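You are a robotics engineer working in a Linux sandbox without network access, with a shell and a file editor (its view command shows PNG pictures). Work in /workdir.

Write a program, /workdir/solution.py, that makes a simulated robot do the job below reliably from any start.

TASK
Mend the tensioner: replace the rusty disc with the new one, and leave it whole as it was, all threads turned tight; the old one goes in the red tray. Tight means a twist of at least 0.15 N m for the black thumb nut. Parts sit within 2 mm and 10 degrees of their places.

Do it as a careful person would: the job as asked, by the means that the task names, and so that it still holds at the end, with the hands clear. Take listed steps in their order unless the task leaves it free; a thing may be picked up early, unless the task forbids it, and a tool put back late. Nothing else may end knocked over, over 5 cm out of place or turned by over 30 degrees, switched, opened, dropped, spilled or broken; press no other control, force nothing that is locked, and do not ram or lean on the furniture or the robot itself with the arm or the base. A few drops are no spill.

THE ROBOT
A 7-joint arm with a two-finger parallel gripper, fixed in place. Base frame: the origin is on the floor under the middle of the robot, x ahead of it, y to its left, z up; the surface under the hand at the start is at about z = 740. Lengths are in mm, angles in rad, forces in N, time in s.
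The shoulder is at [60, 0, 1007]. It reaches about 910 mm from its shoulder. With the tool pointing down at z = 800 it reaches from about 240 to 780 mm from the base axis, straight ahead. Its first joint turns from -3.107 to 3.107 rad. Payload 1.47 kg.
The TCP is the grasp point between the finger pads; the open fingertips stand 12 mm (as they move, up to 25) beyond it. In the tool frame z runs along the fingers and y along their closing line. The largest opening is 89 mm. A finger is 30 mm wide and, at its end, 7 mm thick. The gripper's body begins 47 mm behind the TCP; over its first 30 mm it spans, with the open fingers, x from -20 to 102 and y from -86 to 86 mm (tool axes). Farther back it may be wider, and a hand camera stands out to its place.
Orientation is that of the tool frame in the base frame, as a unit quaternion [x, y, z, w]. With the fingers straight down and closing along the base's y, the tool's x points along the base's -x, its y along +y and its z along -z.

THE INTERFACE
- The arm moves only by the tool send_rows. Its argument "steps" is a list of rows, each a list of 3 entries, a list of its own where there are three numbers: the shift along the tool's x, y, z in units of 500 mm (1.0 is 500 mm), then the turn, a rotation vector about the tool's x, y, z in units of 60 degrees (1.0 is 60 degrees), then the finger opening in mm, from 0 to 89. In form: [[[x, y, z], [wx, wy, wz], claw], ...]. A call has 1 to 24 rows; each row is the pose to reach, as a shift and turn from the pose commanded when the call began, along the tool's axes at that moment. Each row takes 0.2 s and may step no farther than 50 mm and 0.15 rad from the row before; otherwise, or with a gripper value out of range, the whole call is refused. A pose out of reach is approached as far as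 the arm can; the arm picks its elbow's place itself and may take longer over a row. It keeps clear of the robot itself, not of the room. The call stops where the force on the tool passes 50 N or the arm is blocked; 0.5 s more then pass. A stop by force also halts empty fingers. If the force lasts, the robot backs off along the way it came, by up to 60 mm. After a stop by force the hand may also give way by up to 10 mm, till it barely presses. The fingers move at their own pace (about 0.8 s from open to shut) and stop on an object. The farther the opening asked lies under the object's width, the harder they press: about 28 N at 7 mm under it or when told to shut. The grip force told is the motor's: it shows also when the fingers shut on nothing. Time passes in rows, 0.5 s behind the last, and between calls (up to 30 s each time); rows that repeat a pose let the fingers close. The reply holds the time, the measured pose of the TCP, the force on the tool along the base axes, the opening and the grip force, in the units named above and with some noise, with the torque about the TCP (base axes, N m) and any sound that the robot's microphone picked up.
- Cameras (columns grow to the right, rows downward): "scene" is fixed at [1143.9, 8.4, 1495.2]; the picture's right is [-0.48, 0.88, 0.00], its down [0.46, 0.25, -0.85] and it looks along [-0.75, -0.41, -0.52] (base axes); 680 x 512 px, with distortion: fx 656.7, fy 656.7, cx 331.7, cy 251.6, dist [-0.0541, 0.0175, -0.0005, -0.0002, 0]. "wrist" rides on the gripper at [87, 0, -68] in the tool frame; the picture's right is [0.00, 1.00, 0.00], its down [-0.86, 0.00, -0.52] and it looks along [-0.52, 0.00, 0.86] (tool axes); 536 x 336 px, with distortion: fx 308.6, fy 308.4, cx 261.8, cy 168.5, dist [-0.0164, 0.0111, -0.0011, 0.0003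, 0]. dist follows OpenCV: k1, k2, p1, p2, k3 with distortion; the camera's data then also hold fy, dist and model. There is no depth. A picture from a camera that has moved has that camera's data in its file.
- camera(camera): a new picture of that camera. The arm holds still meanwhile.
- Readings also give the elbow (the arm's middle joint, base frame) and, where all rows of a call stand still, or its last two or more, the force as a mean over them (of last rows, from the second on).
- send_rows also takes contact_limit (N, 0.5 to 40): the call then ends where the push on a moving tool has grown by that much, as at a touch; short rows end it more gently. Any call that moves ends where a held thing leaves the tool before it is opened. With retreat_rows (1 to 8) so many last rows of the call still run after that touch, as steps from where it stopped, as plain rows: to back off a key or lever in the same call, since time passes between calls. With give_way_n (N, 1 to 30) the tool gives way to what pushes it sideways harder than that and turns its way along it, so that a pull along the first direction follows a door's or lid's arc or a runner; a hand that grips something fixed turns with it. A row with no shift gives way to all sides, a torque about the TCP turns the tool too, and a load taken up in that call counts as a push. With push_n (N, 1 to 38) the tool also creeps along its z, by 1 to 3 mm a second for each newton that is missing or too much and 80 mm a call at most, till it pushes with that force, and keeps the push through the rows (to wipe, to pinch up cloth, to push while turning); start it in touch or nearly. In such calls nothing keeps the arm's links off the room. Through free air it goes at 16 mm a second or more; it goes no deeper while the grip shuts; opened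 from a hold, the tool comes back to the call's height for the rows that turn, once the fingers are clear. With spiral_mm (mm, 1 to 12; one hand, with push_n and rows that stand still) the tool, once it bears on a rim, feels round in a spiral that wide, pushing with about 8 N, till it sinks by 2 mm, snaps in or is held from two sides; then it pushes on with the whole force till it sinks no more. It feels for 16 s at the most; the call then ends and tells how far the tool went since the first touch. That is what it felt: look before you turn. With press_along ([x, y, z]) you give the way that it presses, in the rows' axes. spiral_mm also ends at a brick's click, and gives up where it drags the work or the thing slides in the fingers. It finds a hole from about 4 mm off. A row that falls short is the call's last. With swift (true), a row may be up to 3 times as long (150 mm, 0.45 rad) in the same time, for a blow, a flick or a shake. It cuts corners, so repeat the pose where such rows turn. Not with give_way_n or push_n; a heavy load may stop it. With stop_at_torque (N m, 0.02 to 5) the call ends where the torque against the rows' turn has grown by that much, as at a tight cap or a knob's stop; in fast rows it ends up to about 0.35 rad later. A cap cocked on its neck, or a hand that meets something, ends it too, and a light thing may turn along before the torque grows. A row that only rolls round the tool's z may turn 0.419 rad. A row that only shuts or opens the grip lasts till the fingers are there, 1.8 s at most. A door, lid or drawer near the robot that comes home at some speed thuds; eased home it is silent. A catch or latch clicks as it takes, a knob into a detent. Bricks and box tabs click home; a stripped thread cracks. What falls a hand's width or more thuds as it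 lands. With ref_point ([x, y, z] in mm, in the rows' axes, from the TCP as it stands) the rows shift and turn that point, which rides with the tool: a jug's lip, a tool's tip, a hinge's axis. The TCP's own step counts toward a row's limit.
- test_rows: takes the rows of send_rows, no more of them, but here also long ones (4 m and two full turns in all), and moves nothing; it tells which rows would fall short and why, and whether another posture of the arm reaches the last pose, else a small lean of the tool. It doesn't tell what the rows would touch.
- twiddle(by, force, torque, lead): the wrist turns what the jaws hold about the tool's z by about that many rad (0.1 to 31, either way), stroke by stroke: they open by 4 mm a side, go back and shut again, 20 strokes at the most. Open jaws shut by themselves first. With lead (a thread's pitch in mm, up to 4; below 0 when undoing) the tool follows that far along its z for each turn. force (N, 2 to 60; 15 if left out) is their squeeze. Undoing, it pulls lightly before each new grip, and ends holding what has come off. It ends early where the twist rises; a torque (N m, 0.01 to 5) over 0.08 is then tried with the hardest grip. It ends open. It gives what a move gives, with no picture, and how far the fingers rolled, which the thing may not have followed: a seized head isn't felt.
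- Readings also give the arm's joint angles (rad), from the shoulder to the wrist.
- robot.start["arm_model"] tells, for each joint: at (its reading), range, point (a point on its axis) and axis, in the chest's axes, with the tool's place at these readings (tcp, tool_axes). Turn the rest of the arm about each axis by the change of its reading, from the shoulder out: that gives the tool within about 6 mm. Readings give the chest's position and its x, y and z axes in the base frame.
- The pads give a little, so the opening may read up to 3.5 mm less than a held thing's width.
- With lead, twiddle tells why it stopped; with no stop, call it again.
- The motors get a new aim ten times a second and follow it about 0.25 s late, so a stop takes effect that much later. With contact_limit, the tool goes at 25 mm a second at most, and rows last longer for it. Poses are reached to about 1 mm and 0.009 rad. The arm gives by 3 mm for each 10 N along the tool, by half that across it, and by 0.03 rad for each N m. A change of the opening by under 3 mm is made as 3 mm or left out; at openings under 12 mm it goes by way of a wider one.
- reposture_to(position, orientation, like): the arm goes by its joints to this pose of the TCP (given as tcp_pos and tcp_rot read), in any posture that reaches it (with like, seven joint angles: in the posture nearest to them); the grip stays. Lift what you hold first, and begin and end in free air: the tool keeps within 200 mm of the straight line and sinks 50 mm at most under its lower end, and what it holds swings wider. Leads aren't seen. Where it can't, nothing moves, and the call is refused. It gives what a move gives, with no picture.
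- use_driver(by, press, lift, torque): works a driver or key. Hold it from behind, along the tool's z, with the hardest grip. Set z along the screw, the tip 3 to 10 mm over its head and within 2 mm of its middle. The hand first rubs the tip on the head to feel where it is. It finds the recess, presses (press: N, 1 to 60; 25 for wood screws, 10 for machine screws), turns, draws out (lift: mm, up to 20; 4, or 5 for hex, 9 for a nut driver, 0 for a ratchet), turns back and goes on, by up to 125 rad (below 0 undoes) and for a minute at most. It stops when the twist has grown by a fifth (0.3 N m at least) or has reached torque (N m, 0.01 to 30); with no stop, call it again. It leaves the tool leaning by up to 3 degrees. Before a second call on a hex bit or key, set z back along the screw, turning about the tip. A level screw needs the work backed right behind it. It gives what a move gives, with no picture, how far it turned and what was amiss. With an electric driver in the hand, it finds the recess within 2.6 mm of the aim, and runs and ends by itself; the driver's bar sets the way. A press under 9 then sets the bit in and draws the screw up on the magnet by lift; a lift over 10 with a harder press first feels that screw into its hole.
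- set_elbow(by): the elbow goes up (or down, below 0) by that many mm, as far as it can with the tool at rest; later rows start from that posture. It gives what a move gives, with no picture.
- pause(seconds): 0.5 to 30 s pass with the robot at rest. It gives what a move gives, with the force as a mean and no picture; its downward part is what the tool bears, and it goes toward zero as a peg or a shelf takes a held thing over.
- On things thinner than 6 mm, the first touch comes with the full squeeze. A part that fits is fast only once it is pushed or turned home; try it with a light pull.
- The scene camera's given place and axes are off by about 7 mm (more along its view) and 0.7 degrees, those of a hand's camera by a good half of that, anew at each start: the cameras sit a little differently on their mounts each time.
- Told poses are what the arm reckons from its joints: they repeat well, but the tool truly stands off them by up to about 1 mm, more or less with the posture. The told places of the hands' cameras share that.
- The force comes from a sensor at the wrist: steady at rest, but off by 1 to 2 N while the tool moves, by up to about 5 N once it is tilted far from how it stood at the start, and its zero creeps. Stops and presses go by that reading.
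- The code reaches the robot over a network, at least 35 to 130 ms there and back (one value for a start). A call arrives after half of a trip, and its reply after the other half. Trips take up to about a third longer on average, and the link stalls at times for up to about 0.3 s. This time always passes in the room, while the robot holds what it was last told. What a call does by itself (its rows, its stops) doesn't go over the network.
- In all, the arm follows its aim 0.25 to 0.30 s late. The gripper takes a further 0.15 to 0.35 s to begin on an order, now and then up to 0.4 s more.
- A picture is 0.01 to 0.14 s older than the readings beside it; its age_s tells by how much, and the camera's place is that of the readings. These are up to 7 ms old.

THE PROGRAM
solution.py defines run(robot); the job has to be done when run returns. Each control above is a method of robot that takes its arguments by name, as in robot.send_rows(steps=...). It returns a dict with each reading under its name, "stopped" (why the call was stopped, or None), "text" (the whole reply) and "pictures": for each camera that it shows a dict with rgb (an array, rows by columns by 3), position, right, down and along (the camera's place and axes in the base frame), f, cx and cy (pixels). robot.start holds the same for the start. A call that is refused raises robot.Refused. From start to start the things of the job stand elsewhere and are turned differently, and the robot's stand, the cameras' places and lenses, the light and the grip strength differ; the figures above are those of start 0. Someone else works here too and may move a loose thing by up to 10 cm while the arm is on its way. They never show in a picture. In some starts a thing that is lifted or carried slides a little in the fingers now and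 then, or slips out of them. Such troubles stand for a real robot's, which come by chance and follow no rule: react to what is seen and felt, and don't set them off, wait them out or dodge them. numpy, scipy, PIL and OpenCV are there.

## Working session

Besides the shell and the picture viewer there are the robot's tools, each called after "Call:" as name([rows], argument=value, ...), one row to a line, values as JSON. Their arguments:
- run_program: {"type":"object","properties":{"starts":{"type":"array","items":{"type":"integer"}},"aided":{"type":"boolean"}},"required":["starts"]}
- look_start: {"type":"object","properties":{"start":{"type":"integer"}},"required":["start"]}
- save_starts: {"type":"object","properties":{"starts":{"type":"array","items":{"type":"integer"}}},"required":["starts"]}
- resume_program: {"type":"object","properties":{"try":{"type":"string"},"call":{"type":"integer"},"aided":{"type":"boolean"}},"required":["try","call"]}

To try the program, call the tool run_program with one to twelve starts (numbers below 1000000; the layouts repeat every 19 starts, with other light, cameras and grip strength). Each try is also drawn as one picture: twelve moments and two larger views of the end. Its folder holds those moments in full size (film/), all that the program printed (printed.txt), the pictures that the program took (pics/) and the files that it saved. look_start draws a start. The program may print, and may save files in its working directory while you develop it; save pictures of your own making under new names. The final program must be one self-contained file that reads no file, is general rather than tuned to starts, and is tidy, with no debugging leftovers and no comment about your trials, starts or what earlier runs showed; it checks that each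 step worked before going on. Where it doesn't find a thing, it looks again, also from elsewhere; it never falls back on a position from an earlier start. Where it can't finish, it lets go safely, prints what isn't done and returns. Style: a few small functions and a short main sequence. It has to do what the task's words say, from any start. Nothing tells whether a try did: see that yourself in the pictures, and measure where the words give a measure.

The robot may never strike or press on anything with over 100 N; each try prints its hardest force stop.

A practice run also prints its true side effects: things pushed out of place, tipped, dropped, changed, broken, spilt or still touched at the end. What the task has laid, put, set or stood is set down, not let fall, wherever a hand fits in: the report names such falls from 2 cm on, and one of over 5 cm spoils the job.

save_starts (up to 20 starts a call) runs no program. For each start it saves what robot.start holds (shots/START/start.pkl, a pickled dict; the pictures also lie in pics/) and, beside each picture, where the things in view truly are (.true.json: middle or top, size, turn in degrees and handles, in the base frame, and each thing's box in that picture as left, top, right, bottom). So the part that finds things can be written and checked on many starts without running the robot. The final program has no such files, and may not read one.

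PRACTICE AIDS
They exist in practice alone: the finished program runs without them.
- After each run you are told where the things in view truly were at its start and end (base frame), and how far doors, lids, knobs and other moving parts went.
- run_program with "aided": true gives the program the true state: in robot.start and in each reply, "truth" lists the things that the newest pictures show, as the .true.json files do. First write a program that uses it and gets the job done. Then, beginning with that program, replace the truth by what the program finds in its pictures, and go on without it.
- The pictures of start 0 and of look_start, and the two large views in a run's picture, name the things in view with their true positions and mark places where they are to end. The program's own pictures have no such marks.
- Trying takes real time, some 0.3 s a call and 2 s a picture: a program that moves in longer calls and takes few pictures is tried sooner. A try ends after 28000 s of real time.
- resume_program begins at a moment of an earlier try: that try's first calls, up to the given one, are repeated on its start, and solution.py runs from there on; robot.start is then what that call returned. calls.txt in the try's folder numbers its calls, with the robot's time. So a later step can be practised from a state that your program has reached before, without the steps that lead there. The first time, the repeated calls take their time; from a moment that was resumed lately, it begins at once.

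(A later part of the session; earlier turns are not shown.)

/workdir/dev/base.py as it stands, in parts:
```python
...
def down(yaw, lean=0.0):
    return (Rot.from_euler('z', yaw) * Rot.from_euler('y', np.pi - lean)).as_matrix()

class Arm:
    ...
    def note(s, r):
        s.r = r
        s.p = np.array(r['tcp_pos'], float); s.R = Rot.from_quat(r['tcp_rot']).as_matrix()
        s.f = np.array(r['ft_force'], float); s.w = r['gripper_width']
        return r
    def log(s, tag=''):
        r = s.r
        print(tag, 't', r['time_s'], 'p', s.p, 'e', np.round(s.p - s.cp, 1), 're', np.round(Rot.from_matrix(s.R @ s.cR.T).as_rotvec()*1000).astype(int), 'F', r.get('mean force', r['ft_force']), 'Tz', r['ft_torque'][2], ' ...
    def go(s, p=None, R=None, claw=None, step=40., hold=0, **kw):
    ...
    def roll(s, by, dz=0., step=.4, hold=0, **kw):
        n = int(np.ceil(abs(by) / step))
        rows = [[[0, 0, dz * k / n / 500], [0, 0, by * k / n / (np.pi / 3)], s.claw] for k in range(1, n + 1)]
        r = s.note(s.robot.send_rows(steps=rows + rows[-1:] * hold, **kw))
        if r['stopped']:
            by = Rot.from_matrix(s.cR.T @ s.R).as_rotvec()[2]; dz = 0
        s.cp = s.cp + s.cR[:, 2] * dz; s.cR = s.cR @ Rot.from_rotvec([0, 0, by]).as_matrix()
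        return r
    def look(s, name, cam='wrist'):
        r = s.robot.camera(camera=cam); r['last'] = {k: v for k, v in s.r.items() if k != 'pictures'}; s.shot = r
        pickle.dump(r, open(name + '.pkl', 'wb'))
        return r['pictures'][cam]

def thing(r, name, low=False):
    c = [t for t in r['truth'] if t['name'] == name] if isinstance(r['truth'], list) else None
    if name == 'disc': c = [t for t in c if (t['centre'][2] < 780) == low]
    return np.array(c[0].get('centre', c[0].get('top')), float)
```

```bash
cd /workdir; cat > dev/e5.py <<'EOF'
def run(robot):
    a = Arm(robot)
    pickle.dump(robot.start, open('start.pkl', 'wb'))
    b = thing(robot.start, 'rusty disc')[:2]; d = thing(robot.start, 'disc', True); tray = thing(robot.start, 'red tray')[:2]
    dy = np.radians([t for t in robot.start['truth'] if t['name'] == 'disc' and t['centre'][2] < 780][0]['yaw'])
    B = np.array([[np.cos(dy), -np.sin(dy)], [np.sin(dy), np.cos(dy)]])
    az = np.arctan2(b[1], b[0] - 60)
    j7 = robot.start['joint angles'][6]
    side = np.sign(j7)
    yaw = az + np.pi - side * 2.0
    rng = np.random.default_rng(int(abs(b[0] * 7 + b[1])))
    o = rng.normal(0, 10, 2)
    a.go([*(b + o), 1000], down(az + np.pi - side * 2.0), claw=36, step=48); a.go([*(b + o), 950]); a.log('far'); a.look('b0')
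    b = thing(a.shot, 'rusty disc')[:2]
    a.go([*b, 885]); a.look('b1'); a.log('b1')
    a.roll(-side * 2); a.look('b2'); a.log('b2')
    a.roll(-side * 2); a.look('b3'); a.log('b3')
    a.go(claw=16); a.go([*b, 873]); a.go([*b, 863], step=1.5, contact_limit=3); a.log('touch'); a.look('b4')
    a.go([*b, 900], claw=36)
    c = d[:2] + B @ [60, -30] + o
    a.go([*c, 920]); a.look('p0'); a.log('p0')
    a.go([*d[:2], 825]); a.look('p1')
    a.go([*(d[:2] + B @ [120, -60]), 825]); a.look('p2'); a.log('p2')
    a.go([*c, 900], step=48); a.go([*(tray + o), 900], step=48); a.look('t0'); a.log('t0'); a.look('s1', 'scene')
EOF
cat dev/base.py dev/e5.py > solution.py
```

```text
(no output)
```

Call:
run_program(starts=[0,2,3,4,7,9,10,12,13,14,15,18], aided=true)

```text
start 0: the program ran to its end; ended at 21 s after 24 calls; force stops 0; side effects: none; picture: runs/007_start0/film.png
truly, at the start (base frame, mm): green service block middle [277.0, -511.0, 791.0], turned 143.0 degrees; disc middle [422.0, -419.0, 760.0], turned 8.0 degrees; disc middle [277.0, -511.0, 804.0], turned 143.0 degrees; brass pressure washer middle [277.0, -511.0, 810.0], turned 143.0 degrees; cone spring middle [277.0, -511.0, 822.0], turned 143.0 degrees; black thumb nut middle [277.0, -511.0, 837.0], turned 143.0 degrees; rusty disc middle [277.0, -511.0, 800.0], turned 143.0 degrees; red tray top [94.0, -430.0, 744.0], turned 146.0 degrees; peg board middle [486.0, -440.0, 752.0], turned -172.0 degrees
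truly, at the end (base frame, mm): green service block middle [277.0, -511.0, 791.0], turned 143.0 degrees; disc middle [422.0, -419.0, 760.0], turned 8.0 degrees; disc middle [277.0, -511.0, 804.0], turned 143.0 degrees; brass pressure washer middle [277.0, -511.0, 810.0], turned 143.0 degrees; cone spring middle [277.0, -511.0, 822.0], turned 143.0 degrees; black thumb nut middle [277.0, -511.0, 837.0], turned 143.0 degrees; rusty disc middle [277.0, -511.0, 800.0], turned 143.0 degrees; red tray top [94.0, -430.0, 744.0], turned 146.0 degrees; red tray middle [94.0, -430.0, 751.0], turned 146.0 degrees; yellow t-shirt middle [-194.0, -572.0, 748.0], its own corners (two of the hem, then the upper outer ends) [[-73.0, -638.0, 742.0], [-75.0, -631.0, 756.0], [-175.0, -709.0, 749.0], [-185.0, -718.0, 750.0]], the middle of its top edge [-97.0, -476.0, 763.0], 32% lying open; tensioner leaflet middle [291.0, -760.0, 873.0], turned 162.0 degrees; peg board middle [486.0, -440.0, 752.0], turned -172.0 degrees
far t 3.4 p [ 262.4 -499.4  949.7] e [ 0.1 -0.1 -0.3] re [ 2 -4  2] F [-0.1, 0.4, 0.5] Tz 0.01 w 36.5 ff 0.1 j7 1.929  
b1 t 4.4 p [ 276.7 -511.1  885.3] e [-0.3 -0.1  0.3] re [ 0 -4  2] F [-0.2, -0.4, 0.4] Tz 0.01 w 36.5 ff 0.0 j7 1.918  
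b2 t 6.1 p [ 276.9 -511.1  885.1] e [-0.1 -0.1  0.1] re [1 2 7] F [-0.2, 0.0, -0.2] Tz 0.0 w 36.5 ff 0.0 j7 0.003  
b3 t 7.9 p [ 277.  -511.   884.3] e [ 0.   0.  -0.7] re [-1  2  1] F [0.0, -0.1, 0.1] Tz 0.0 w 36.5 ff 0.0 j7 -1.887  
touch t 11.4 p [ 277.2 -511.1  869.4] e [0. 0. 0.] re [-1  2  1] F [-0.2, 0.1, 0.5] Tz 0.01 w 16.5 ff 0.0 j7 -1.88 stopped in row 5: the force on the tool changed by as much a 
p0 t 14.6 p [ 469.9 -428.9  920.2] e [-1.  -0.2  0.2] re [ 0  4 -4] F [-0.3, -0.4, 0.3] Tz 0.0 w 36.5 ff 0.1 j7 -1.503  
p2 t 17.5 p [ 548.9 -461.1  824.4] e [-0.3  0.6 -0.6] re [ 1  3 -1] F [-0.1, 0.3, -0.4] Tz 0.01 w 36.5 ff 0.0 j7 -1.436  
t0 t 21.3 p [  78.8 -418.   899.6] e [-0.5  0.3 -0.4] re [ 0  0 -1] F [-0.4, 0.3, 0.1] Tz -0.01 w 36.5 ff 0.1 j7 -2.361

start 2: the program ran to its end; ended at 27 s after 24 calls; force stops 0; side effects: none; picture: runs/007_start2/film.png
truly, at the start (base frame, mm): green service block middle [476.0, 396.0, 791.0], turned -139.0 degrees; disc middle [551.0, 517.0, 760.0], turned 102.0 degrees; disc middle [476.0, 396.0, 804.0], turned -139.0 degrees; brass pressure washer middle [476.0, 396.0, 810.0], turned -139.0 degrees; cone spring middle [476.0, 396.0, 822.0], turned -139.0 degrees; black thumb nut middle [476.0, 396.0, 837.0], turned -139.0 degrees; rusty disc middle [476.0, 396.0, 800.0], turned -139.0 degrees; red tray top [541.0, 176.0, 744.0], turned -53.0 degrees
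truly, at the end (base frame, mm): green service block middle [476.0, 396.0, 791.0], turned -139.0 degrees; red tray top [541.0, 176.0, 744.0], turned -53.0 degrees; red tray middle [541.0, 176.0, 751.0], turned -53.0 degrees; yellow t-shirt middle [672.0, -94.0, 748.0], its own corners (two of the hem, then the upper outer ends) [[738.0, 27.0, 742.0], [731.0, 26.0, 756.0], [809.0, -74.0, 749.0], [818.0, -85.0, 750.0]], the middle of its top edge [576.0, 4.0, 763.0], 32% lying open
far t 4.6 p [479.  377.7 950.3] e [-0.3 -0.3  0.3] re [-2  2  3] F [-0.3, 0.1, 0.0] Tz 0.0 w 36.0 ff 0.0 j7 -2.093  
b1 t 5.9 p [476.2 396.4 884.8] e [ 0.2  0.4 -0.2] re [-1  4  3] F [0.0, -0.3, 0.2] Tz 0.01 w 36.0 ff 0.0 j7 -2.075  
b2 t 7.7 p [476.5 396.3 885.3] e [0.5 0.3 0.3] re [ 4  1 -7] F [0.0, -0.1, 0.1] Tz 0.01 w 36.0 ff 0.2 j7 -0.195  
b3 t 9.6 p [476.5 395.8 885.3] e [ 0.5 -0.2  0.3] re [ 3  0 -1] F [0.0, -0.6, -0.2] Tz 0.0 w 36.0 ff 0.0 j7 1.648  
touch t 13.7 p [477.  395.8 869.4] e [0. 0. 0.] re [1 2 2] F [-0.4, -0.3, 0.8] Tz 0.01 w 15.9 ff 0.4 j7 1.635 stopped in row 5: the force on the tool changed by as much a 
p0 t 17.1 p [542.8 514.8 912.9] e [-28.3 -49.1  -7.1] re [0 0 2] F [-0.1, -0.3, 0.0] Tz 0.01 w 36.0 ff 0.1 j7 1.951  
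p2 t 21.4 p [540.7 538.8 819.3] e [ -44.  -108.1   -5.7] re [ 4 -1 -1] F [0.1, -0.1, -0.1] Tz 0.0 w 36.0 ff 0.1 j7 1.941  
t0 t 26.4 p [499.6  48.7 893. ] e [ -44.7 -109.3   -7. ] re [7 0 1] F [-0.1, 0.1, -0.2] Tz 0.0 w 36.0 ff 0.1 j7 0.981

start 3: the program ran to its end; ended at 24 s after 24 calls; force stops 0; side effects: none; picture: runs/007_start3/film.png
truly, at the start (base frame, mm): green service block middle [655.0, 317.0, 791.0], turned -103.0 degrees; disc middle [677.0, 439.0, 760.0], turned 94.0 degrees; disc middle [655.0, 317.0, 804.0], turned -103.0 degrees; brass pressure washer middle [655.0, 317.0, 810.0], turned -103.0 degrees; cone spring middle [655.0, 317.0, 822.0], turned -103.0 degrees; black thumb nut middle [655.0, 317.0, 837.0], turned -103.0 degrees; rusty disc middle [655.0, 317.0, 800.0], turned -103.0 degrees; red tray top [648.0, 98.0, 744.0], turned -95.0 degrees; red tray middle [648.0, 98.0, 751.0], turned -95.0 degrees
truly, at the end (base frame, mm): green service block middle [667.0, 328.0, 791.0], turned -111.0 degrees; disc middle [677.0, 439.0, 760.0], turned 94.0 degrees; disc middle [667.0, 328.0, 804.0], turned -111.0 degrees; brass pressure washer middle [667.0, 328.0, 810.0], turned -111.0 degrees; cone spring middle [667.0, 328.0, 822.0], turned -111.0 degrees; black thumb nut middle [667.0, 328.0, 837.0], turned -114.0 degrees; rusty disc middle [667.0, 328.0, 800.0], turned -111.0 degrees; red tray top [648.0, 98.0, 744.0], turned -95.0 degrees; red tray middle [648.0, 98.0, 751.0], turned -95.0 degrees; yellow t-shirt middle [772.0, -194.0, 748.0], its own corners (two of the hem, then the upper outer ends) [[838.0, -73.0, 742.0], [831.0, -74.0, 756.0], [909.0, -174.0, 749.0], [918.0, -185.0, 750.0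]], the middle of its top edge [676.0, -96.0, 763.0], 32% lying open; tensioner leaflet middle [910.0, 235.0, 873.0], turned -93.0 degrees
far t 3.3 p [641.5 332.8 950.3] e [ 0.6 -0.9  0.3] re [ 1  2 -2] F [-0.3, 0.1, -0.5] Tz 0.0 w 35.9 ff 0.1 j7 -2.061  
b1 t 4.5 p [655.9 316.  885.7] e [ 0.9 -1.   0.7] re [ 1  2 -2] F [-0.2, 0.3, 0.7] Tz 0.01 w 35.9 ff 0.1 j7 -2.122  
b2 t 6.3 p [655.1 316.3 884.5] e [ 0.1 -0.7 -0.5] re [ 3 -3 -9] F [0.1, 0.1, -0.1] Tz 0.01 w 35.9 ff 0.1 j7 -0.222  
b3 t 8.2 p [655.5 316.9 885.8] e [ 0.5 -0.1  0.8] re [ 1 -1 -1] F [-0.1, 0.4, 0.0] Tz -0.01 w 35.9 ff 0.1 j7 1.679  
touch t 12.2 p [655.4 316.  869.7] e [0. 0. 0.] re [3 0 1] F [-0.3, 0.1, 0.6] Tz 0.0 w 16.0 ff 0.7 j7 1.67 stopped in row 6: the force on the tool changed by as much a 
p0 t 15.2 p [661.9 372.2 905. ] e [ -26.8 -145.4  -15. ] re [ 0  0 -1] F [-0.1, -0.1, -0.2] Tz 0.0 w 35.9 ff 0.0 j7 1.937  
p2 t 18.6 p [681.7 368.8 809.5] e [ -46.8 -194.1  -15.5] re [ 1 -1 -2] F [0.0, -0.2, -0.1] Tz 0.0 w 35.9 ff 0.1 j7 1.923  
t0 t 23.4 p [587.1 -79.5 883.7] e [ -46.8 -194.2  -16.3] re [7 2 1] F [0.1, 0.5, -0.3] Tz 0.0 w 35.9 ff 0.1 j7 0.96

start 4: the program ran to its end; ended at 22 s after 24 calls; force stops 0; side effects: none; picture: runs/007_start4/film.png
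truly, at the start (base frame, mm): green service block middle [221.0, -504.0, 791.0], turned -174.0 degrees; disc middle [388.0, -473.0, 760.0], turned 0.0 degrees; disc middle [221.0, -504.0, 804.0], turned -174.0 degrees; brass pressure washer middle [221.0, -504.0, 810.0], turned -174.0 degrees; cone spring middle [221.0, -504.0, 822.0], turned -174.0 degrees; black thumb nut middle [221.0, -504.0, 837.0], turned -174.0 degrees; rusty disc middle [221.0, -504.0, 800.0], turned -174.0 degrees; red tray top [66.0, -425.0, 744.0], turned 162.0 degrees; red tray middle [66.0, -425.0, 751.0], turned 162.0 degrees; yellow t-shirt middle [-244.0, -572.0, 748.0], its own corners (two of the hem, then the upper outer ends) [[-123.0, -638.0, 742.0], [-125.0, -631.0, 756.0], [-225.0, -709.0, 749.0], [-235.0, -718.0, 750.0]], the middle of its top edge [-147.0, -476.0, 763.0], 32% lying open; tensioner leaflet middle [281.0, -739.0, 873.0], turned 170.0 degrees
truly, at the end (base frame, mm): green service block middle [221.0, -504.0, 791.0], turned -174.0 degrees; disc middle [388.0, -473.0, 760.0], turned 0.0 degrees; disc middle [221.0, -504.0, 804.0], turned -174.0 degrees; brass pressure washer middle [221.0, -504.0, 810.0], turned -174.0 degrees; cone spring middle [221.0, -504.0, 822.0], turned -174.0 degrees; black thumb nut middle [221.0, -504.0, 837.0], turned -174.0 degrees; rusty disc middle [221.0, -504.0, 800.0], turned -174.0 degrees; red tray top [66.0, -425.0, 744.0], turned 162.0 degrees; red tray middle [66.0, -425.0, 751.0], turned 162.0 degrees; yellow t-shirt middle [-244.0, -572.0, 748.0], its own corners (two of the hem, then the upper outer ends) [[-123.0, -638.0, 742.0], [-125.0, -631.0, 756.0], [-225.0, -709.0, 749.0], [-235.0, -718.0, 750.0]], the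 middle of its top edge [-147.0, -476.0, 763.0], 32% lying open; tensioner leaflet middle [281.0, -739.0, 873.0], turned 170.0 degrees; peg board middle [448.0, -503.0, 752.0], turned 180.0 degrees
far t 2.7 p [ 211.1 -499.2  949.5] e [ 0.2  0.5 -0.5] re [-2  0  4] F [-0.1, 0.2, -0.1] Tz 0.01 w 35.5 ff 0.0 j7 1.995  
b1 t 3.8 p [ 221.  -504.3  885.4] e [ 0.  -0.3  0.4] re [-2  0  2] F [0.3, -0.1, 0.2] Tz 0.01 w 35.5 ff 0.1 j7 2.033  
b2 t 5.5 p [ 220.8 -503.6  884.6] e [-0.2  0.4 -0.4] re [-4  1  7] F [-0.1, 0.1, 0.2] Tz 0.0 w 35.5 ff 0.0 j7 0.089  
b3 t 7.1 p [ 221.8 -503.2  885.3] e [0.8 0.8 0.3] re [-1  2  4] F [0.1, 0.1, 0.0] Tz 0.01 w 35.5 ff 0.0 j7 -1.813  
touch t 10.8 p [ 221.  -503.6  869.6] e [0. 0. 0.] re [-1  2  3] F [-0.2, 0.4, 1.5] Tz 0.0 w 15.1 ff 0.0 j7 -1.799 stopped in row 4: the force on the tool changed by as much a 
p0 t 14.8 p [ 437.3 -500.3  920.6] e [-0.6 -1.6  0.6] re [-1  2  3] F [0.0, 0.1, 0.0] Tz 0.0 w 35.2 ff 0.0 j7 -1.436  
p2 t 18.3 p [ 507.9 -533.6  824.8] e [-0.1 -0.6 -0.2] re [2 5 3] F [0.0, -0.2, 0.1] Tz 0.0 w 35.2 ff 0.0 j7 -1.422  
t0 t 22.1 p [  56.1 -420.7  899.8] e [ 0.2 -0.  -0.2] re [-1  2  3] F [0.0, -0.1, 0.0] Tz 0.01 w 35.2 ff 0.0 j7 -2.356

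start 7: the program ran to its end; ended at 22 s after 24 calls; force stops 0; side effects: none; picture: runs/007_start7/film.png
truly, at the start (base frame, mm): green service block middle [623.0, 146.0, 791.0], turned -104.0 degrees; disc middle [531.0, 345.0, 760.0], turned 69.0 degrees; disc middle [623.0, 146.0, 804.0], turned -104.0 degrees; brass pressure washer middle [623.0, 146.0, 810.0], turned -104.0 degrees; cone spring middle [623.0, 146.0, 822.0], turned -104.0 degrees; black thumb nut middle [623.0, 146.0, 837.0], turned -104.0 degrees; rusty disc middle [623.0, 146.0, 800.0], turned -104.0 degrees; red tray top [551.0, -34.0, 744.0], turned -69.0 degrees; red tray middle [551.0, -34.0, 751.0], turned -69.0 degrees
truly, at the end (base frame, mm): green service block middle [623.0, 146.0, 791.0], turned -104.0 degrees; disc middle [531.0, 345.0, 760.0], turned 69.0 degrees; red tray top [551.0, -34.0, 744.0], turned -69.0 degrees; red tray middle [551.0, -34.0, 751.0], turned -69.0 degrees; yellow t-shirt middle [672.0, -294.0, 748.0], its own corners (two of the hem, then the upper outer ends) [[738.0, -173.0, 742.0], [731.0, -174.0, 756.0], [809.0, -274.0, 749.0], [818.0, -285.0, 750.0]], the middle of its top edge [576.0, -196.0, 763.0], 32% lying open; tensioner leaflet middle [827.0, 69.0, 873.0], turned -87.0 degrees
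far t 3.0 p [620.7 138.4 949.9] e [-0.3  0.9 -0.1] re [0 4 7] F [-0.2, 0.0, 0.0] Tz -0.01 w 36.5 ff 0.0 j7 -1.644  
b1 t 4.1 p [622.4 146.5 885. ] e [-0.6  0.5  0. ] re [1 2 1] F [0.3, 0.3, 0.1] Tz 0.0 w 36.5 ff 0.0 j7 -1.573  
b2 t 5.8 p [623.  145.5 884.7] e [ 0.  -0.5 -0.3] re [ 4  2 -7] F [-0.3, -0.3, -0.2] Tz 0.0 w 36.5 ff 0.1 j7 0.29  
b3 t 7.7 p [622.7 145.5 884.7] e [-0.3 -0.5 -0.3] re [0 3 0] F [-0.5, -0.3, 0.0] Tz -0.01 w 36.5 ff 0.1 j7 2.295  
touch t 11.5 p [623.3 145.6 869.1] e [0. 0. 0.] re [0 3 0] F [-0.4, 0.0, 0.7] Tz 0.0 w 16.5 ff 0.0 j7 2.309 stopped in row 5: the force on the tool changed by as much a 
p0 t 15.0 p [579.9 374.7 919.7] e [ 1.4 -7.1 -0.3] re [ 3  3 -4] F [-0.3, 0.4, 0.1] Tz -0.01 w 36.5 ff 0.0 j7 2.878  
p2 t 17.8 p [583.9 385.6 824.9] e [-46.1 -49.9  -0.1] re [ 0  6 -1] F [0.0, 0.0, 0.0] Tz 0.0 w 36.5 ff 0.1 j7 2.923  
t0 t 22.3 p [502.8 -91.7 899.1] e [-46.2 -49.2  -0.9] re [ 2  1 -1] F [-0.1, -0.1, -0.2] Tz -0.01 w 36.5 ff 0.2 j7 2.426

start 9: the program ran to its end; ended at 19 s after 24 calls; force stops 1, the hardest at 50 N; side effects: none; picture: runs/007_start9/film.png
truly, at the start (base frame, mm): green service block middle [514.0, 371.0, 791.0], turned -89.0 degrees; disc middle [614.0, 476.0, 760.0], turned 95.0 degrees; disc middle [514.0, 371.0, 804.0], turned -89.0 degrees; brass pressure washer middle [514.0, 371.0, 810.0], turned -89.0 degrees; cone spring middle [514.0, 371.0, 822.0], turned -89.0 degrees; black thumb nut middle [514.0, 371.0, 837.0], turned -89.0 degrees; rusty disc middle [514.0, 371.0, 800.0], turned -89.0 degrees; red tray top [614.0, 124.0, 744.0], turned -66.0 degrees; red tray middle [614.0, 124.0, 751.0], turned -66.0 degrees
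truly, at the end (base frame, mm): green service block middle [514.0, 371.0, 791.0], turned -91.0 degrees; disc middle [614.0, 476.0, 760.0], turned 95.0 degrees; disc middle [513.0, 370.0, 804.0], turned -96.0 degrees; brass pressure washer middle [513.0, 370.0, 810.0], turned -96.0 degrees; cone spring middle [513.0, 370.0, 822.0], turned -96.0 degrees; black thumb nut middle [514.0, 371.0, 837.0], turned -69.0 degrees; rusty disc middle [513.0, 370.0, 800.0], turned -96.0 degrees; red tray top [614.0, 124.0, 744.0], turned -66.0 degrees; red tray middle [614.0, 124.0, 751.0], turned -66.0 degrees; yellow t-shirt middle [722.0, -144.0, 748.0], its own corners (two of the hem, then the upper outer ends) [[788.0, -23.0, 742.0], [781.0, -24.0, 756.0], [859.0, -124.0, 749.0], [868.0, -135.0, 750.0]], the middle of its top edge [626.0, -46.0, 763.0], 32% lying open
far t 2.7 p [519.2 363.8 950.3] e [ 0.5 -0.3  0.3] re [-2  0 -1] F [0.1, 0.3, -0.4] Tz 0.01 w 35.5 ff 0.1 j7 -1.639  
b1 t 3.7 p [514.3 370.9 885.1] e [ 0.3 -0.1  0.1] re [-2  0 -1] F [0.2, 0.2, 0.3] Tz 0.0 w 35.5 ff 0.0 j7 -1.557  
b2 t 5.3 p [514.  370.9 884.7] e [ 0.  -0.1 -0.3] re [3 3 0] F [0.3, -0.1, -0.6] Tz 0.0 w 35.5 ff 0.1 j7 0.422  
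b3 t 6.9 p [513.4 371.4 884.3] e [-0.6  0.4 -0.7] re [ 2  3 -5] F [-0.1, 0.2, -0.6] Tz 0.0 w 35.5 ff 0.1 j7 2.414  
touch t 10.5 p [514.6 370.8 869.7] e [0. 0. 0.] re [ 2  3 -2] F [0.1, 0.7, 0.4] Tz 0.0 w 15.5 ff 0.0 j7 2.421 stopped in row 4: the force on the tool changed by as much a 
p0 t 12.8 p [538.8 402.6 904. ] e [-104.6 -128.8  -16. ] re [2 3 1] F [0.4, 0.1, 0.1] Tz 0.01 w 35.5 ff 0.0 j7 2.553  
p2 t 15.1 p [526.6 371.9 827.5] e [0. 0. 0.] re [ 42 -17  -1] F [-1.3, -8.3, 4.5] Tz 0.11 w 41.2 ff 2.1 j7 2.63 stopped in row 3: the force on the tool passed its limit at  
t0 t 18.6 p [526.8  -1.1 830.7] e [ -91.9 -118.2  -69.3] re [ 40 -21  -2] F [-0.2, 0.0, 0.1] Tz -0.01 w 36.5 ff 0.0 j7 2.152

start 10: the program ran to its end; ended at 25 s after 24 calls; force stops 1, the hardest at 50 N; side effects: none; picture: runs/007_start10/film.png
truly, at the start (base frame, mm): green service block middle [639.0, 301.0, 791.0], turned -84.0 degrees; disc middle [661.0, 426.0, 760.0], turned 80.0 degrees; disc middle [639.0, 301.0, 804.0], turned -84.0 degrees; brass pressure washer middle [639.0, 301.0, 810.0], turned -84.0 degrees; cone spring middle [639.0, 301.0, 822.0], turned -84.0 degrees; black thumb nut middle [639.0, 301.0, 837.0], turned -84.0 degrees; rusty disc middle [639.0, 301.0, 800.0], turned -84.0 degrees; red tray top [672.0, 98.0, 744.0], turned -67.0 degrees; yellow t-shirt middle [772.0, -194.0, 748.0], its own corners (two of the hem, then the upper outer ends) [[838.0, -73.0, 742.0], [831.0, -74.0, 756.0], [909.0, -174.0, 749.0], [918.0, -185.0, 750.0]], the middle of its top edge [676.0, -96.0, 763.0], 32% lying open
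truly, at the end (base frame, mm): green service block middle [636.0, 173.0, 780.0], turned 84.0 degrees; disc middle [661.0, 426.0, 760.0], turned 80.0 degrees; disc middle [635.0, 161.0, 776.0], turned 84.0 degrees; brass pressure washer middle [634.0, 155.0, 774.0], turned 84.0 degrees; cone spring middle [633.0, 144.0, 770.0], turned 84.0 degrees; black thumb nut middle [632.0, 130.0, 765.0], turned 104.0 degrees; rusty disc middle [635.0, 165.0, 777.0], turned 84.0 degrees; red tray top [672.0, 98.0, 744.0], turned -67.0 degrees; red tray middle [672.0, 98.0, 751.0], turned -67.0 degrees; yellow t-shirt middle [772.0, -194.0, 748.0], its own corners (two of the hem, then the upper outer ends) [[838.0, -73.0, 742.0], [831.0, -74.0, 756.0], [909.0, -174.0, 749.0], [918.0, -185.0, 750.0]], the middle of its top edge [676.0, -96.0, 763.0], 32% lying open; tensioner leaflet middle [929.0, 324.0, 873.0], turned -100.0 degrees
far t 4.1 p [637.2 323.4 950.4] e [ 0.7 -0.5  0.4] re [ 3  3 -2] F [-0.1, -0.4, -0.1] Tz 0.01 w 36.4 ff 0.1 j7 1.686  
b1 t 5.3 p [639.  300.5 885.5] e [ 0.  -0.5  0.5] re [ 3  3 -2] F [0.2, 0.0, 0.4] Tz 0.0 w 36.4 ff 0.0 j7 1.583  
b2 t 7.2 p [639.  301.3 885.4] e [0.  0.3 0.4] re [-1  4  3] F [0.0, -0.1, 0.1] Tz -0.01 w 36.4 ff 0.1 j7 -0.318  
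b3 t 9.1 p [639.5 300.7 885.4] e [ 0.5 -0.3  0.4] re [0 0 7] F [0.7, 0.3, -0.1] Tz -0.01 w 36.4 ff 0.1 j7 -2.199  
touch t 13.2 p [639.2 300.3 868.9] e [0. 0. 0.] re [-2  1  2] F [-0.1, -0.2, 0.8] Tz 0.01 w 16.3 ff 0.1 j7 -2.206 stopped in row 6: the force on the tool changed by as much a 
p0 t 16.2 p [660.4 374.6 906.7] e [ -38.1 -128.2  -13.3] re [0 0 2] F [0.1, 0.1, -0.4] Tz 0.0 w 36.4 ff 0.0 j7 -2.0  
p2 t 19.3 p [627.1 313.9 819.8] e [0. 0. 0.] re [ 11 -23   7] F [1.1, 1.6, 1.1] Tz -0.01 w 52.4 ff 0.0 j7 -2.231 stopped in row 2: the force on the tool passed its limit at  
t0 t 24.3 p [634.9  18.2 853.5] e [ -34.6 -102.7  -46.5] re [  7 -11   9] F [0.1, -0.3, -0.2] Tz -0.01 w 36.0 ff 0.0 j7 -2.752

start 12: the program ran to its end; ended at 22 s after 24 calls; force stops 0; side effects: none; picture: runs/007_start12/film.png
truly, at the start (base frame, mm): green service block middle [588.0, 226.0, 791.0], turned -101.0 degrees; disc middle [517.0, 366.0, 760.0], turned 111.0 degrees; disc middle [588.0, 226.0, 804.0], turned -101.0 degrees; brass pressure washer middle [588.0, 226.0, 810.0], turned -101.0 degrees; cone spring middle [588.0, 226.0, 822.0], turned -101.0 degrees; black thumb nut middle [588.0, 226.0, 837.0], turned -101.0 degrees; rusty disc middle [588.0, 226.0, 800.0], turned -101.0 degrees; red tray top [500.0, 46.0, 744.0], turned -92.0 degrees; red tray middle [500.0, 46.0, 751.0], turned -92.0 degrees; yellow t-shirt middle [622.0, -244.0, 748.0], its own corners (two of the hem, then the upper outer ends) [[688.0, -123.0, 742.0], [681.0, -124.0, 756.0], [759.0, -224.0, 749.0], [768.0, -235.0, 750.0]], the middle of its top edge [526.0, -147.0, 763.0], 32% lying open
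truly, at the end (base frame, mm): green service block middle [588.0, 226.0, 791.0], turned -101.0 degrees; disc middle [517.0, 366.0, 760.0], turned 111.0 degrees; disc middle [588.0, 226.0, 804.0], turned -101.0 degrees; brass pressure washer middle [588.0, 226.0, 810.0], turned -101.0 degrees; cone spring middle [588.0, 226.0, 822.0], turned -101.0 degrees; black thumb nut middle [588.0, 226.0, 837.0], turned -101.0 degrees; rusty disc middle [588.0, 226.0, 800.0], turned -101.0 degrees; red tray top [500.0, 46.0, 744.0], turned -92.0 degrees; red tray middle [500.0, 46.0, 751.0], turned -92.0 degrees; yellow t-shirt middle [622.0, -244.0, 748.0], its own corners (two of the hem, then the upper outer ends) [[688.0, -123.0, 742.0], [681.0, -124.0, 756.0], [759.0, -224.0, 749.0], [768.0, -235.0, 750.0]], the middle of its top edge [526.0, -147.0, 763.0], 32% lying open; tensioner leaflet middle [780.0, 170.0, 873.0], turned -97.0 degrees
far t 3.2 p [590.3 213.5 950.3] e [ 1.  -1.   0.3] re [ 1  4 -4] F [0.2, 0.2, 0.0] Tz -0.01 w 36.0 ff 0.0 j7 -1.669  
b1 t 4.3 p [588.8 225.6 885.1] e [ 0.8 -0.4  0.1] re [ 1  4 -4] F [0.2, 0.6, 0.2] Tz 0.0 w 36.0 ff 0.0 j7 -1.604  
b2 t 6.0 p [588.2 225.8 885.5] e [ 0.2 -0.2  0.5] re [ 2  2 -6] F [-0.4, 0.1, -0.1] Tz 0.0 w 36.0 ff 0.1 j7 0.346  
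b3 t 7.8 p [588.3 225.5 885.5] e [ 0.3 -0.5  0.5] re [ 0  0 -6] F [0.0, -0.2, -0.2] Tz -0.01 w 36.0 ff 0.1 j7 2.353  
touch t 11.6 p [588.5 225.5 870.2] e [0. 0. 0.] re [ 0  0 -4] F [0.0, 0.3, 0.1] Tz -0.01 w 16.0 ff 0.1 j7 2.363 stopped in row 4: the force on the tool changed by as much a 
p0 t 14.8 p [530.3 405.8 918.1] e [  5.5 -15.5  -1.9] re [ 7 -2 -6] F [-0.3, 0.1, -0.5] Tz -0.01 w 36.0 ff 0.0 j7 2.859  
p2 t 17.8 p [529.2 417.  823.1] e [ -0.8 -82.5  -1.9] re [ 4  1 -4] F [0.1, 0.2, -0.4] Tz -0.02 w 36.0 ff 0.0 j7 2.923  
t0 t 21.6 p [498.1 -48.7 897. ] e [ -3.2 -83.2  -3. ] re [ 6  0 -4] F [-0.2, 0.0, -0.6] Tz -0.01 w 36.0 ff 0.1 j7 2.375

start 13: the program ran to its end; ended at 25 s after 24 calls; force stops 0; side effects: none; picture: runs/007_start13/film.png
truly, at the start (base frame, mm): green service block middle [651.0, 191.0, 791.0], turned -64.0 degrees; disc middle [626.0, 324.0, 760.0], turned 100.0 degrees; disc middle [651.0, 191.0, 804.0], turned -64.0 degrees; brass pressure washer middle [651.0, 191.0, 810.0], turned -64.0 degrees; cone spring middle [651.0, 191.0, 822.0], turned -64.0 degrees; black thumb nut middle [651.0, 191.0, 837.0], turned -64.0 degrees; rusty disc middle [651.0, 191.0, 800.0], turned -64.0 degrees; red tray top [581.0, 10.0, 744.0], turned -112.0 degrees; yellow t-shirt middle [722.0, -294.0, 748.0], its own corners (two of the hem, then the upper outer ends) [[788.0, -173.0, 742.0], [781.0, -175.0, 756.0], [859.0, -275.0, 749.0], [868.0, -285.0, 750.0]], the middle of its top edge [626.0, -197.0, 763.0], 32% lying open; red tray middle [581.0, 10.0, 751.0], turned -112.0 degrees
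truly, at the end (base frame, mm): green service block middle [651.0, 191.0, 791.0], turned -64.0 degrees; disc middle [626.0, 324.0, 760.0], turned 100.0 degrees; disc middle [651.0, 191.0, 804.0], turned -64.0 degrees; brass pressure washer middle [651.0, 191.0, 810.0], turned -64.0 degrees; cone spring middle [651.0, 191.0, 822.0], turned -64.0 degrees; black thumb nut middle [651.0, 191.0, 837.0], turned -64.0 degrees; rusty disc middle [651.0, 191.0, 800.0], turned -64.0 degrees; red tray top [581.0, 10.0, 744.0], turned -112.0 degrees; red tray middle [581.0, 10.0, 751.0], turned -112.0 degrees; yellow t-shirt middle [722.0, -294.0, 748.0], its own corners (two of the hem, then the upper outer ends) [[788.0, -173.0, 742.0], [781.0, -175.0, 756.0], [859.0, -275.0, 749.0], [868.0, -285.0, 750.0]], the middle of its top edge [626.0, -197.0, 763.0], 32% lying open; tensioner leaflet middle [908.0, 160.0, 873.0], turned -78.0 degrees
far t 3.9 p [655.1 174.1 950.6] e [-0.   0.7  0.6] re [3 0 1] F [0.0, 0.2, 0.3] Tz 0.0 w 35.7 ff 0.1 j7 2.075  
b1 t 5.7 p [650.5 191.2 886.1] e [-0.5  0.2  1.1] re [1 1 1] F [0.0, -0.1, 0.2] Tz 0.01 w 35.7 ff 0.0 j7 2.117  
b2 t 8.2 p [650.9 191.4 884.9] e [-0.1  0.4 -0.1] re [ 0 -2 -1] F [0.0, -0.1, 0.1] Tz 0.0 w 35.7 ff 0.1 j7 0.255  
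b3 t 9.9 p [650.4 191.3 884.8] e [-0.6  0.3 -0.2] re [0 0 4] F [-0.2, -0.3, 0.1] Tz 0.0 w 35.7 ff 0.0 j7 -1.609  
touch t 13.5 p [651.3 191.2 869.4] e [0. 0. 0.] re [ 0  0 -1] F [-0.1, -0.1, 0.7] Tz 0.0 w 15.6 ff 0.3 j7 -1.599 stopped in row 5: the force on the tool changed by as much a 
p0 t 17.3 p [649.5 368.8 920.8] e [ 0.3 -1.9  0.8] re [ 0  0 -1] F [0.1, 0.0, 0.1] Tz 0.0 w 35.7 ff 0.0 j7 -1.538  
p2 t 21.1 p [650.4 413.1 824.6] e [-13.9 -39.5  -0.4] re [3 3 2] F [-0.3, 0.2, 0.1] Tz 0.0 w 35.7 ff 0.0 j7 -1.592  
t0 t 25.2 p [572.4 -48.1 900.6] e [-12.7 -40.5   0.6] re [ 4 -2  2] F [0.3, 0.1, 0.2] Tz 0.0 w 35.7 ff 0.1 j7 -2.121

start 14: the program ran to its end; ended at 24 s after 24 calls; force stops 0; side effects: none; picture: runs/007_start14/film.png
truly, at the start (base frame, mm): green service block middle [599.0, 339.0, 791.0], turned -134.0 degrees; disc middle [570.0, 469.0, 760.0], turned 101.0 degrees; disc middle [599.0, 339.0, 804.0], turned -134.0 degrees; brass pressure washer middle [599.0, 339.0, 810.0], turned -134.0 degrees; cone spring middle [599.0, 339.0, 822.0], turned -134.0 degrees; black thumb nut middle [599.0, 339.0, 837.0], turned -134.0 degrees; rusty disc middle [599.0, 339.0, 800.0], turned -134.0 degrees; red tray top [594.0, 112.0, 744.0], turned -92.0 degrees; red tray middle [594.0, 112.0, 751.0], turned -92.0 degrees
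truly, at the end (base frame, mm): green service block middle [599.0, 339.0, 791.0], turned -134.0 degrees; disc middle [570.0, 469.0, 760.0], turned 101.0 degrees; disc middle [599.0, 339.0, 804.0], turned -134.0 degrees; brass pressure washer middle [599.0, 339.0, 810.0], turned -134.0 degrees; cone spring middle [599.0, 339.0, 822.0], turned -134.0 degrees; black thumb nut middle [599.0, 339.0, 837.0], turned -134.0 degrees; rusty disc middle [599.0, 339.0, 800.0], turned -134.0 degrees; red tray top [594.0, 112.0, 744.0], turned -92.0 degrees; red tray middle [594.0, 112.0, 751.0], turned -92.0 degrees; yellow t-shirt middle [722.0, -144.0, 748.0], its own corners (two of the hem, then the upper outer ends) [[788.0, -23.0, 742.0], [781.0, -24.0, 756.0], [859.0, -124.0, 749.0], [868.0, -135.0, 750.0]], the middle of its top edge [626.0, -46.0, 763.0], 32% lying open; tensioner leaflet middle [850.0, 283.0, 873.0], turned -99.0 degrees
far t 4.7 p [597.6 339.8 950. ] e [ 0. -0.  0.] re [-1 -2  0] F [0.0, 0.2, 0.0] Tz 0.0 w 36.4 ff 0.1 j7 -2.231  
b1 t 6.0 p [599.1 338.6 885.1] e [ 0.1 -0.4  0.1] re [-1 -2  0] F [0.3, 0.1, 0.0] Tz 0.0 w 36.4 ff 0.2 j7 -2.265  
b2 t 7.8 p [599.5 338.6 885. ] e [ 0.5 -0.4  0. ] re [ 4  1 -2] F [0.0, 0.2, -0.2] Tz 0.0 w 36.4 ff 0.1 j7 -0.391  
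b3 t 9.6 p [599.1 338.8 884.6] e [ 0.1 -0.2 -0.4] re [ 0 -3 -3] F [0.1, 0.1, -0.3] Tz 0.0 w 36.4 ff 0.1 j7 1.527  
touch t 13.3 p [599.4 338.9 869.5] e [0. 0. 0.] re [ 2 -1 -1] F [0.1, 0.1, 0.8] Tz 0.0 w 16.4 ff 0.1 j7 1.518 stopped in row 4: the force on the tool changed by as much a 
p0 t 16.5 p [590.3 465.1 912.7] e [  3.7 -69.4  -7.3] re [ 3  3 -1] F [0.6, 0.1, 0.0] Tz -0.01 w 36.4 ff 0.0 j7 2.007  
p2 t 19.8 p [596.4 482.5 818. ] e [  -9.6 -115.7   -7. ] re [ 2 -1 -3] F [0.2, 0.1, -0.5] Tz 0.0 w 36.4 ff 0.1 j7 2.018  
t0 t 24.0 p [581.9  -3.3 892.1] e [ -10.7 -116.1   -7.9] re [ 3  0 -1] F [0.2, 0.1, -0.4] Tz -0.01 w 36.4 ff 0.0 j7 0.869

start 15: the program ran to its end; ended at 24 s after 24 calls; force stops 0; side effects: none; picture: runs/007_start15/film.png
truly, at the start (base frame, mm): green service block middle [656.0, 196.0, 791.0], turned -89.0 degrees; disc middle [614.0, 366.0, 760.0], turned 81.0 degrees; disc middle [656.0, 196.0, 804.0], turned -89.0 degrees; brass pressure washer middle [656.0, 196.0, 810.0], turned -89.0 degrees; cone spring middle [656.0, 196.0, 822.0], turned -89.0 degrees; black thumb nut middle [656.0, 196.0, 837.0], turned -89.0 degrees; rusty disc middle [656.0, 196.0, 800.0], turned -89.0 degrees; red tray top [690.0, 13.0, 744.0], turned -75.0 degrees; peg board middle [652.0, 421.0, 752.0], turned -99.0 degrees
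truly, at the end (base frame, mm): green service block middle [656.0, 196.0, 791.0], turned -89.0 degrees; disc middle [614.0, 366.0, 760.0], turned 81.0 degrees; disc middle [656.0, 196.0, 804.0], turned -89.0 degrees; brass pressure washer middle [656.0, 196.0, 810.0], turned -89.0 degrees; cone spring middle [656.0, 196.0, 822.0], turned -89.0 degrees; black thumb nut middle [656.0, 196.0, 837.0], turned -89.0 degrees; rusty disc middle [656.0, 196.0, 800.0], turned -89.0 degrees; red tray top [690.0, 13.0, 744.0], turned -75.0 degrees; red tray middle [690.0, 13.0, 751.0], turned -75.0 degrees; yellow t-shirt middle [772.0, -244.0, 748.0], its own corners (two of the hem, then the upper outer ends) [[838.0, -123.0, 742.0], [831.0, -124.0, 756.0], [909.0, -224.0, 749.0], [918.0, -235.0, 750.0]], the middle of its top edge [676.0, -146.0, 763.0], 32% lying open; tensioner leaflet middle [925.0, 225.0, 873.0], turned -105.0 degrees
far t 3.0 p [660.2 185.1 949.7] e [-0.2 -0.2 -0.3] re [-2  1  1] F [-0.1, 0.0, 0.1] Tz -0.01 w 35.9 ff 0.1 j7 -2.171  
b1 t 4.3 p [655.9 195.8 884.7] e [-0.1 -0.2 -0.3] re [-4  0  1] F [-0.2, 0.5, 0.1] Tz -0.01 w 35.9 ff 0.0 j7 -2.164  
b2 t 6.0 p [655.9 195.9 884.7] e [-0.1 -0.1 -0.3] re [1 4 2] F [0.1, 0.3, -0.3] Tz 0.0 w 35.9 ff 0.0 j7 -0.309  
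b3 t 7.7 p [656.1 195.6 885.1] e [ 0.1 -0.4  0.1] re [ 0 -3 -2] F [0.1, 0.0, 0.1] Tz 0.0 w 35.9 ff 0.0 j7 1.567  
touch t 11.5 p [656.1 195.7 869.2] e [0. 0. 0.] re [ 0 -3  1] F [0.1, 0.0, 0.4] Tz -0.01 w 15.9 ff 0.1 j7 1.559 stopped in row 5: the force on the tool changed by as much a 
p0 t 15.0 p [656.6 375.  916.6] e [ -0.8 -34.9  -3.4] re [-1 -1  1] F [0.4, -0.4, 0.1] Tz -0.01 w 35.9 ff 0.1 j7 2.094  
p2 t 18.6 p [660.8 398.3 820.7] e [-31.2 -76.8  -4.3] re [-3  0  4] F [0.4, -0.6, -0.4] Tz -0.01 w 35.9 ff 0.1 j7 2.15  
t0 t 23.5 p [663.  -73.  896.3] e [-31.4 -75.3  -3.7] re [ 1 -1  4] F [0.1, -0.1, -0.2] Tz 0.0 w 35.9 ff 0.1 j7 1.169

start 18: the program ran to its end; ended at 23 s after 24 calls; force stops 0; side effects: none; picture: runs/007_start18/film.png
truly, at the start (base frame, mm): green service block middle [478.0, 151.0, 791.0], turned -81.0 degrees; disc middle [568.0, 331.0, 760.0], turned 90.0 degrees; disc middle [478.0, 151.0, 804.0], turned -81.0 degrees; brass pressure washer middle [478.0, 151.0, 810.0], turned -81.0 degrees; cone spring middle [478.0, 151.0, 822.0], turned -81.0 degrees; black thumb nut middle [478.0, 151.0, 837.0], turned -81.0 degrees; rusty disc middle [478.0, 151.0, 800.0], turned -81.0 degrees; red tray top [532.0, -36.0, 744.0], turned -74.0 degrees; peg board middle [598.0, 391.0, 752.0], turned -90.0 degrees; red tray middle [532.0, -36.0, 751.0], turned -74.0 degrees; tensioner leaflet middle [838.0, 184.0, 873.0], turned -103.0 degrees
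truly, at the end (base frame, mm): green service block middle [478.0, 151.0, 791.0], turned -81.0 degrees; disc middle [568.0, 331.0, 760.0], turned 90.0 degrees; disc middle [478.0, 151.0, 804.0], turned -81.0 degrees; brass pressure washer middle [478.0, 151.0, 810.0], turned -81.0 degrees; cone spring middle [478.0, 151.0, 822.0], turned -81.0 degrees; black thumb nut middle [478.0, 151.0, 837.0], turned -81.0 degrees; rusty disc middle [478.0, 151.0, 800.0], turned -81.0 degrees; red tray top [532.0, -36.0, 744.0], turned -74.0 degrees; red tray middle [532.0, -36.0, 751.0], turned -74.0 degrees; yellow t-shirt middle [672.0, -294.0, 748.0], its own corners (two of the hem, then the upper outer ends) [[738.0, -173.0, 742.0], [731.0, -174.0, 756.0], [809.0, -274.0, 749.0], [818.0, -285.0, 750.0]], the middle of its top edge [576.0, -196.0, 763.0], 32% lying open; tensioner leaflet middle [838.0, 184.0, 873.0], turned -103.0 degrees
far t 2.8 p [487.7 155.3 949.7] e [-0.1 -0.1 -0.3] re [-2  1  2] F [-0.3, 0.0, -0.3] Tz -0.01 w 36.5 ff 0.1 j7 -1.998  
b1 t 3.9 p [478.2 150.5 884.9] e [ 0.2 -0.5 -0.1] re [-1 -2  2] F [-0.1, 0.0, -0.1] Tz 0.0 w 36.5 ff 0.1 j7 -2.004  
b2 t 5.5 p [478.3 150.6 884.6] e [ 0.3 -0.4 -0.4] re [1 4 1] F [-0.1, -0.1, 0.0] Tz -0.01 w 36.5 ff 0.1 j7 -0.003  
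b3 t 7.3 p [478.3 150.6 884.9] e [ 0.3 -0.4 -0.1] re [ 3  0 -1] F [-0.2, -0.2, -0.1] Tz 0.0 w 36.5 ff 0.0 j7 1.997  
touch t 10.8 p [478.3 150.8 869.8] e [0. 0. 0.] re [3 0 2] F [-0.1, 0.0, 0.2] Tz 0.0 w 16.3 ff 0.0 j7 1.997 stopped in row 5: the force on the tool changed by as much a 
p0 t 14.2 p [607.5 395.6 919.2] e [-0.3  0.2 -0.8] re [-1  1 -1] F [0.1, 0.1, 0.0] Tz 0.0 w 36.5 ff 0.0 j7 2.299  
p2 t 19.0 p [626.7 450.2 826.4] e [-1.3 -0.8  1.4] re [12 -8 -1] F [-0.1, 0.1, -0.2] Tz -0.01 w 36.5 ff 0.1 j7 2.176  
t0 t 23.0 p [539.4 -33.5 892.4] e [-2.4 -1.9 -7.6] re [19 -9  0] F [0.3, -0.2, -0.2] Tz 0.0 w 36.5 ff 0.0 j7 1.073
```

```bash
cd /workdir; grep -h touch runs/0{07,08,09,10,11,12,13,14,15,16,17,18}*/printed.txt | cut -c1-120
```

```text
touch t 11.4 p [ 277.2 -511.1  869.4] e [0. 0. 0.] re [-1  2  1] F [-0.2, 0.1, 0.5] Tz 0.01 w 16.5 ff 0.0 j7 -1.88 stopp
touch t 13.2 p [639.2 300.3 868.9] e [0. 0. 0.] re [-2  1  2] F [-0.1, -0.2, 0.8] Tz 0.01 w 16.3 ff 0.1 j7 -2.206 stoppe
touch t 11.6 p [588.5 225.5 870.2] e [0. 0. 0.] re [ 0  0 -4] F [0.0, 0.3, 0.1] Tz -0.01 w 16.0 ff 0.1 j7 2.363 stopped 
touch t 13.5 p [651.3 191.2 869.4] e [0. 0. 0.] re [ 0  0 -1] F [-0.1, -0.1, 0.7] Tz 0.0 w 15.6 ff 0.3 j7 -1.599 stopped
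touch t 13.3 p [599.4 338.9 869.5] e [0. 0. 0.] re [ 2 -1 -1] F [0.1, 0.1, 0.8] Tz 0.0 w 16.4 ff 0.1 j7 1.518 stopped in
touch t 11.5 p [656.1 195.7 869.2] e [0. 0. 0.] re [ 0 -3  1] F [0.1, 0.0, 0.4] Tz -0.01 w 15.9 ff 0.1 j7 1.559 stopped 
touch t 10.8 p [478.3 150.8 869.8] e [0. 0. 0.] re [3 0 2] F [-0.1, 0.0, 0.2] Tz 0.0 w 16.3 ff 0.0 j7 1.997 stopped in r
touch t 13.7 p [477.  395.8 869.4] e [0. 0. 0.] re [1 2 2] F [-0.4, -0.3, 0.8] Tz 0.01 w 15.9 ff 0.4 j7 1.635 stopped in
touch t 12.2 p [655.4 316.  869.7] e [0. 0. 0.] re [3 0 1] F [-0.3, 0.1, 0.6] Tz 0.0 w 16.0 ff 0.7 j7 1.67 stopped in ro
touch t 10.8 p [ 221.  -503.6  869.6] e [0. 0. 0.] re [-1  2  3] F [-0.2, 0.4, 1.5] Tz 0.0 w 15.1 ff 0.0 j7 -1.799 stopp
touch t 11.5 p [623.3 145.6 869.1] e [0. 0. 0.] re [0 3 0] F [-0.4, 0.0, 0.7] Tz 0.0 w 16.5 ff 0.0 j7 2.309 stopped in r
touch t 10.5 p [514.6 370.8 869.7] e [0. 0. 0.] re [ 2  3 -2] F [0.1, 0.7, 0.4] Tz 0.0 w 15.5 ff 0.0 j7 2.421 stopped ingrep: runs/008*/printed.txt: No such file or directory
grep: runs/009*/printed.txt: No such file or directory
grep: runs/010*/printed.txt: No such file or directory
grep: runs/011*/printed.txt: No such file or directory
grep: runs/012*/printed.txt: No such file or directory
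grep: runs/013*/printed.txt: No such file or directory
grep: runs/014*/printed.txt: No such file or directory
grep: runs/015*/printed.txt: No such file or directory
grep: runs/016*/printed.txt: No such file or directory
grep: runs/017*/printed.txt: No such file or directory
grep: runs/018*/printed.txt: No such file or directory
```

```bash
cd /workdir; cat > dev/e6.py <<'EOF'
def brief(r): return ' | '.join(l for l in r['text'].split('\n') if not l.startswith(('chest', 'ft_', 'finger', 'gripper', 'time', 'tcp_rot', 'mean')))
def run(robot):
    a = Arm(robot)
    b = thing(robot.start, 'rusty disc')[:2]; d = thing(robot.start, 'disc', True)
    az = np.arctan2(b[1], b[0] - 60)
    side = np.sign(robot.start['joint angles'][6])
    a.go([*b, 950], down(az + np.pi - side * 2.0), claw=36); a.roll(-side * 4); print(brief(a.r))
    v = d[:2] + [20, 60] - b
    dd = a.cR.T @ [*v, 0]
    rows = [[list(dd * k / 6 / 500), [0, 0, 0], 36] for k in range(1, 7)]
    print(robot.test_rows(steps=rows)['text'])
    a.go([*(b + v), 950]); print(brief(a.r), list(a.r)[-6:]); a.cp = a.p.copy()
    a.go([*b, 950]); a.roll(side * 2)
    a.note(robot.set_elbow(by=200)); print(brief(a.r))
    az = np.arctan2(d[1], d[0] - 60)
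    a.go([*(d[:2] - 60 * np.array([np.cos(az), np.sin(az)])), 900], down(az + np.pi, -.25)); a.log('lean'); print(brief(a.r))
    a.go([*d[:2], 850]); a.log('lean'); print(brief(a.r)); a.look('p1')
EOF
cat dev/base.py dev/e6.py > solution.py; python3 - <<'EOF'
import sys; sys.path.insert(0,'/workdir/dev')
from base import *
print(down(0,.25).round(2)); print(down(np.pi,-.25).round(2))
EOF
```

```text
[[-0.97  0.    0.25]
 [ 0.    1.    0.  ]
 [-0.25  0.   -0.97]]
[[ 0.97 -0.    0.25]
 [-0.   -1.   -0.  ]
 [ 0.25  0.   -0.97]]
```

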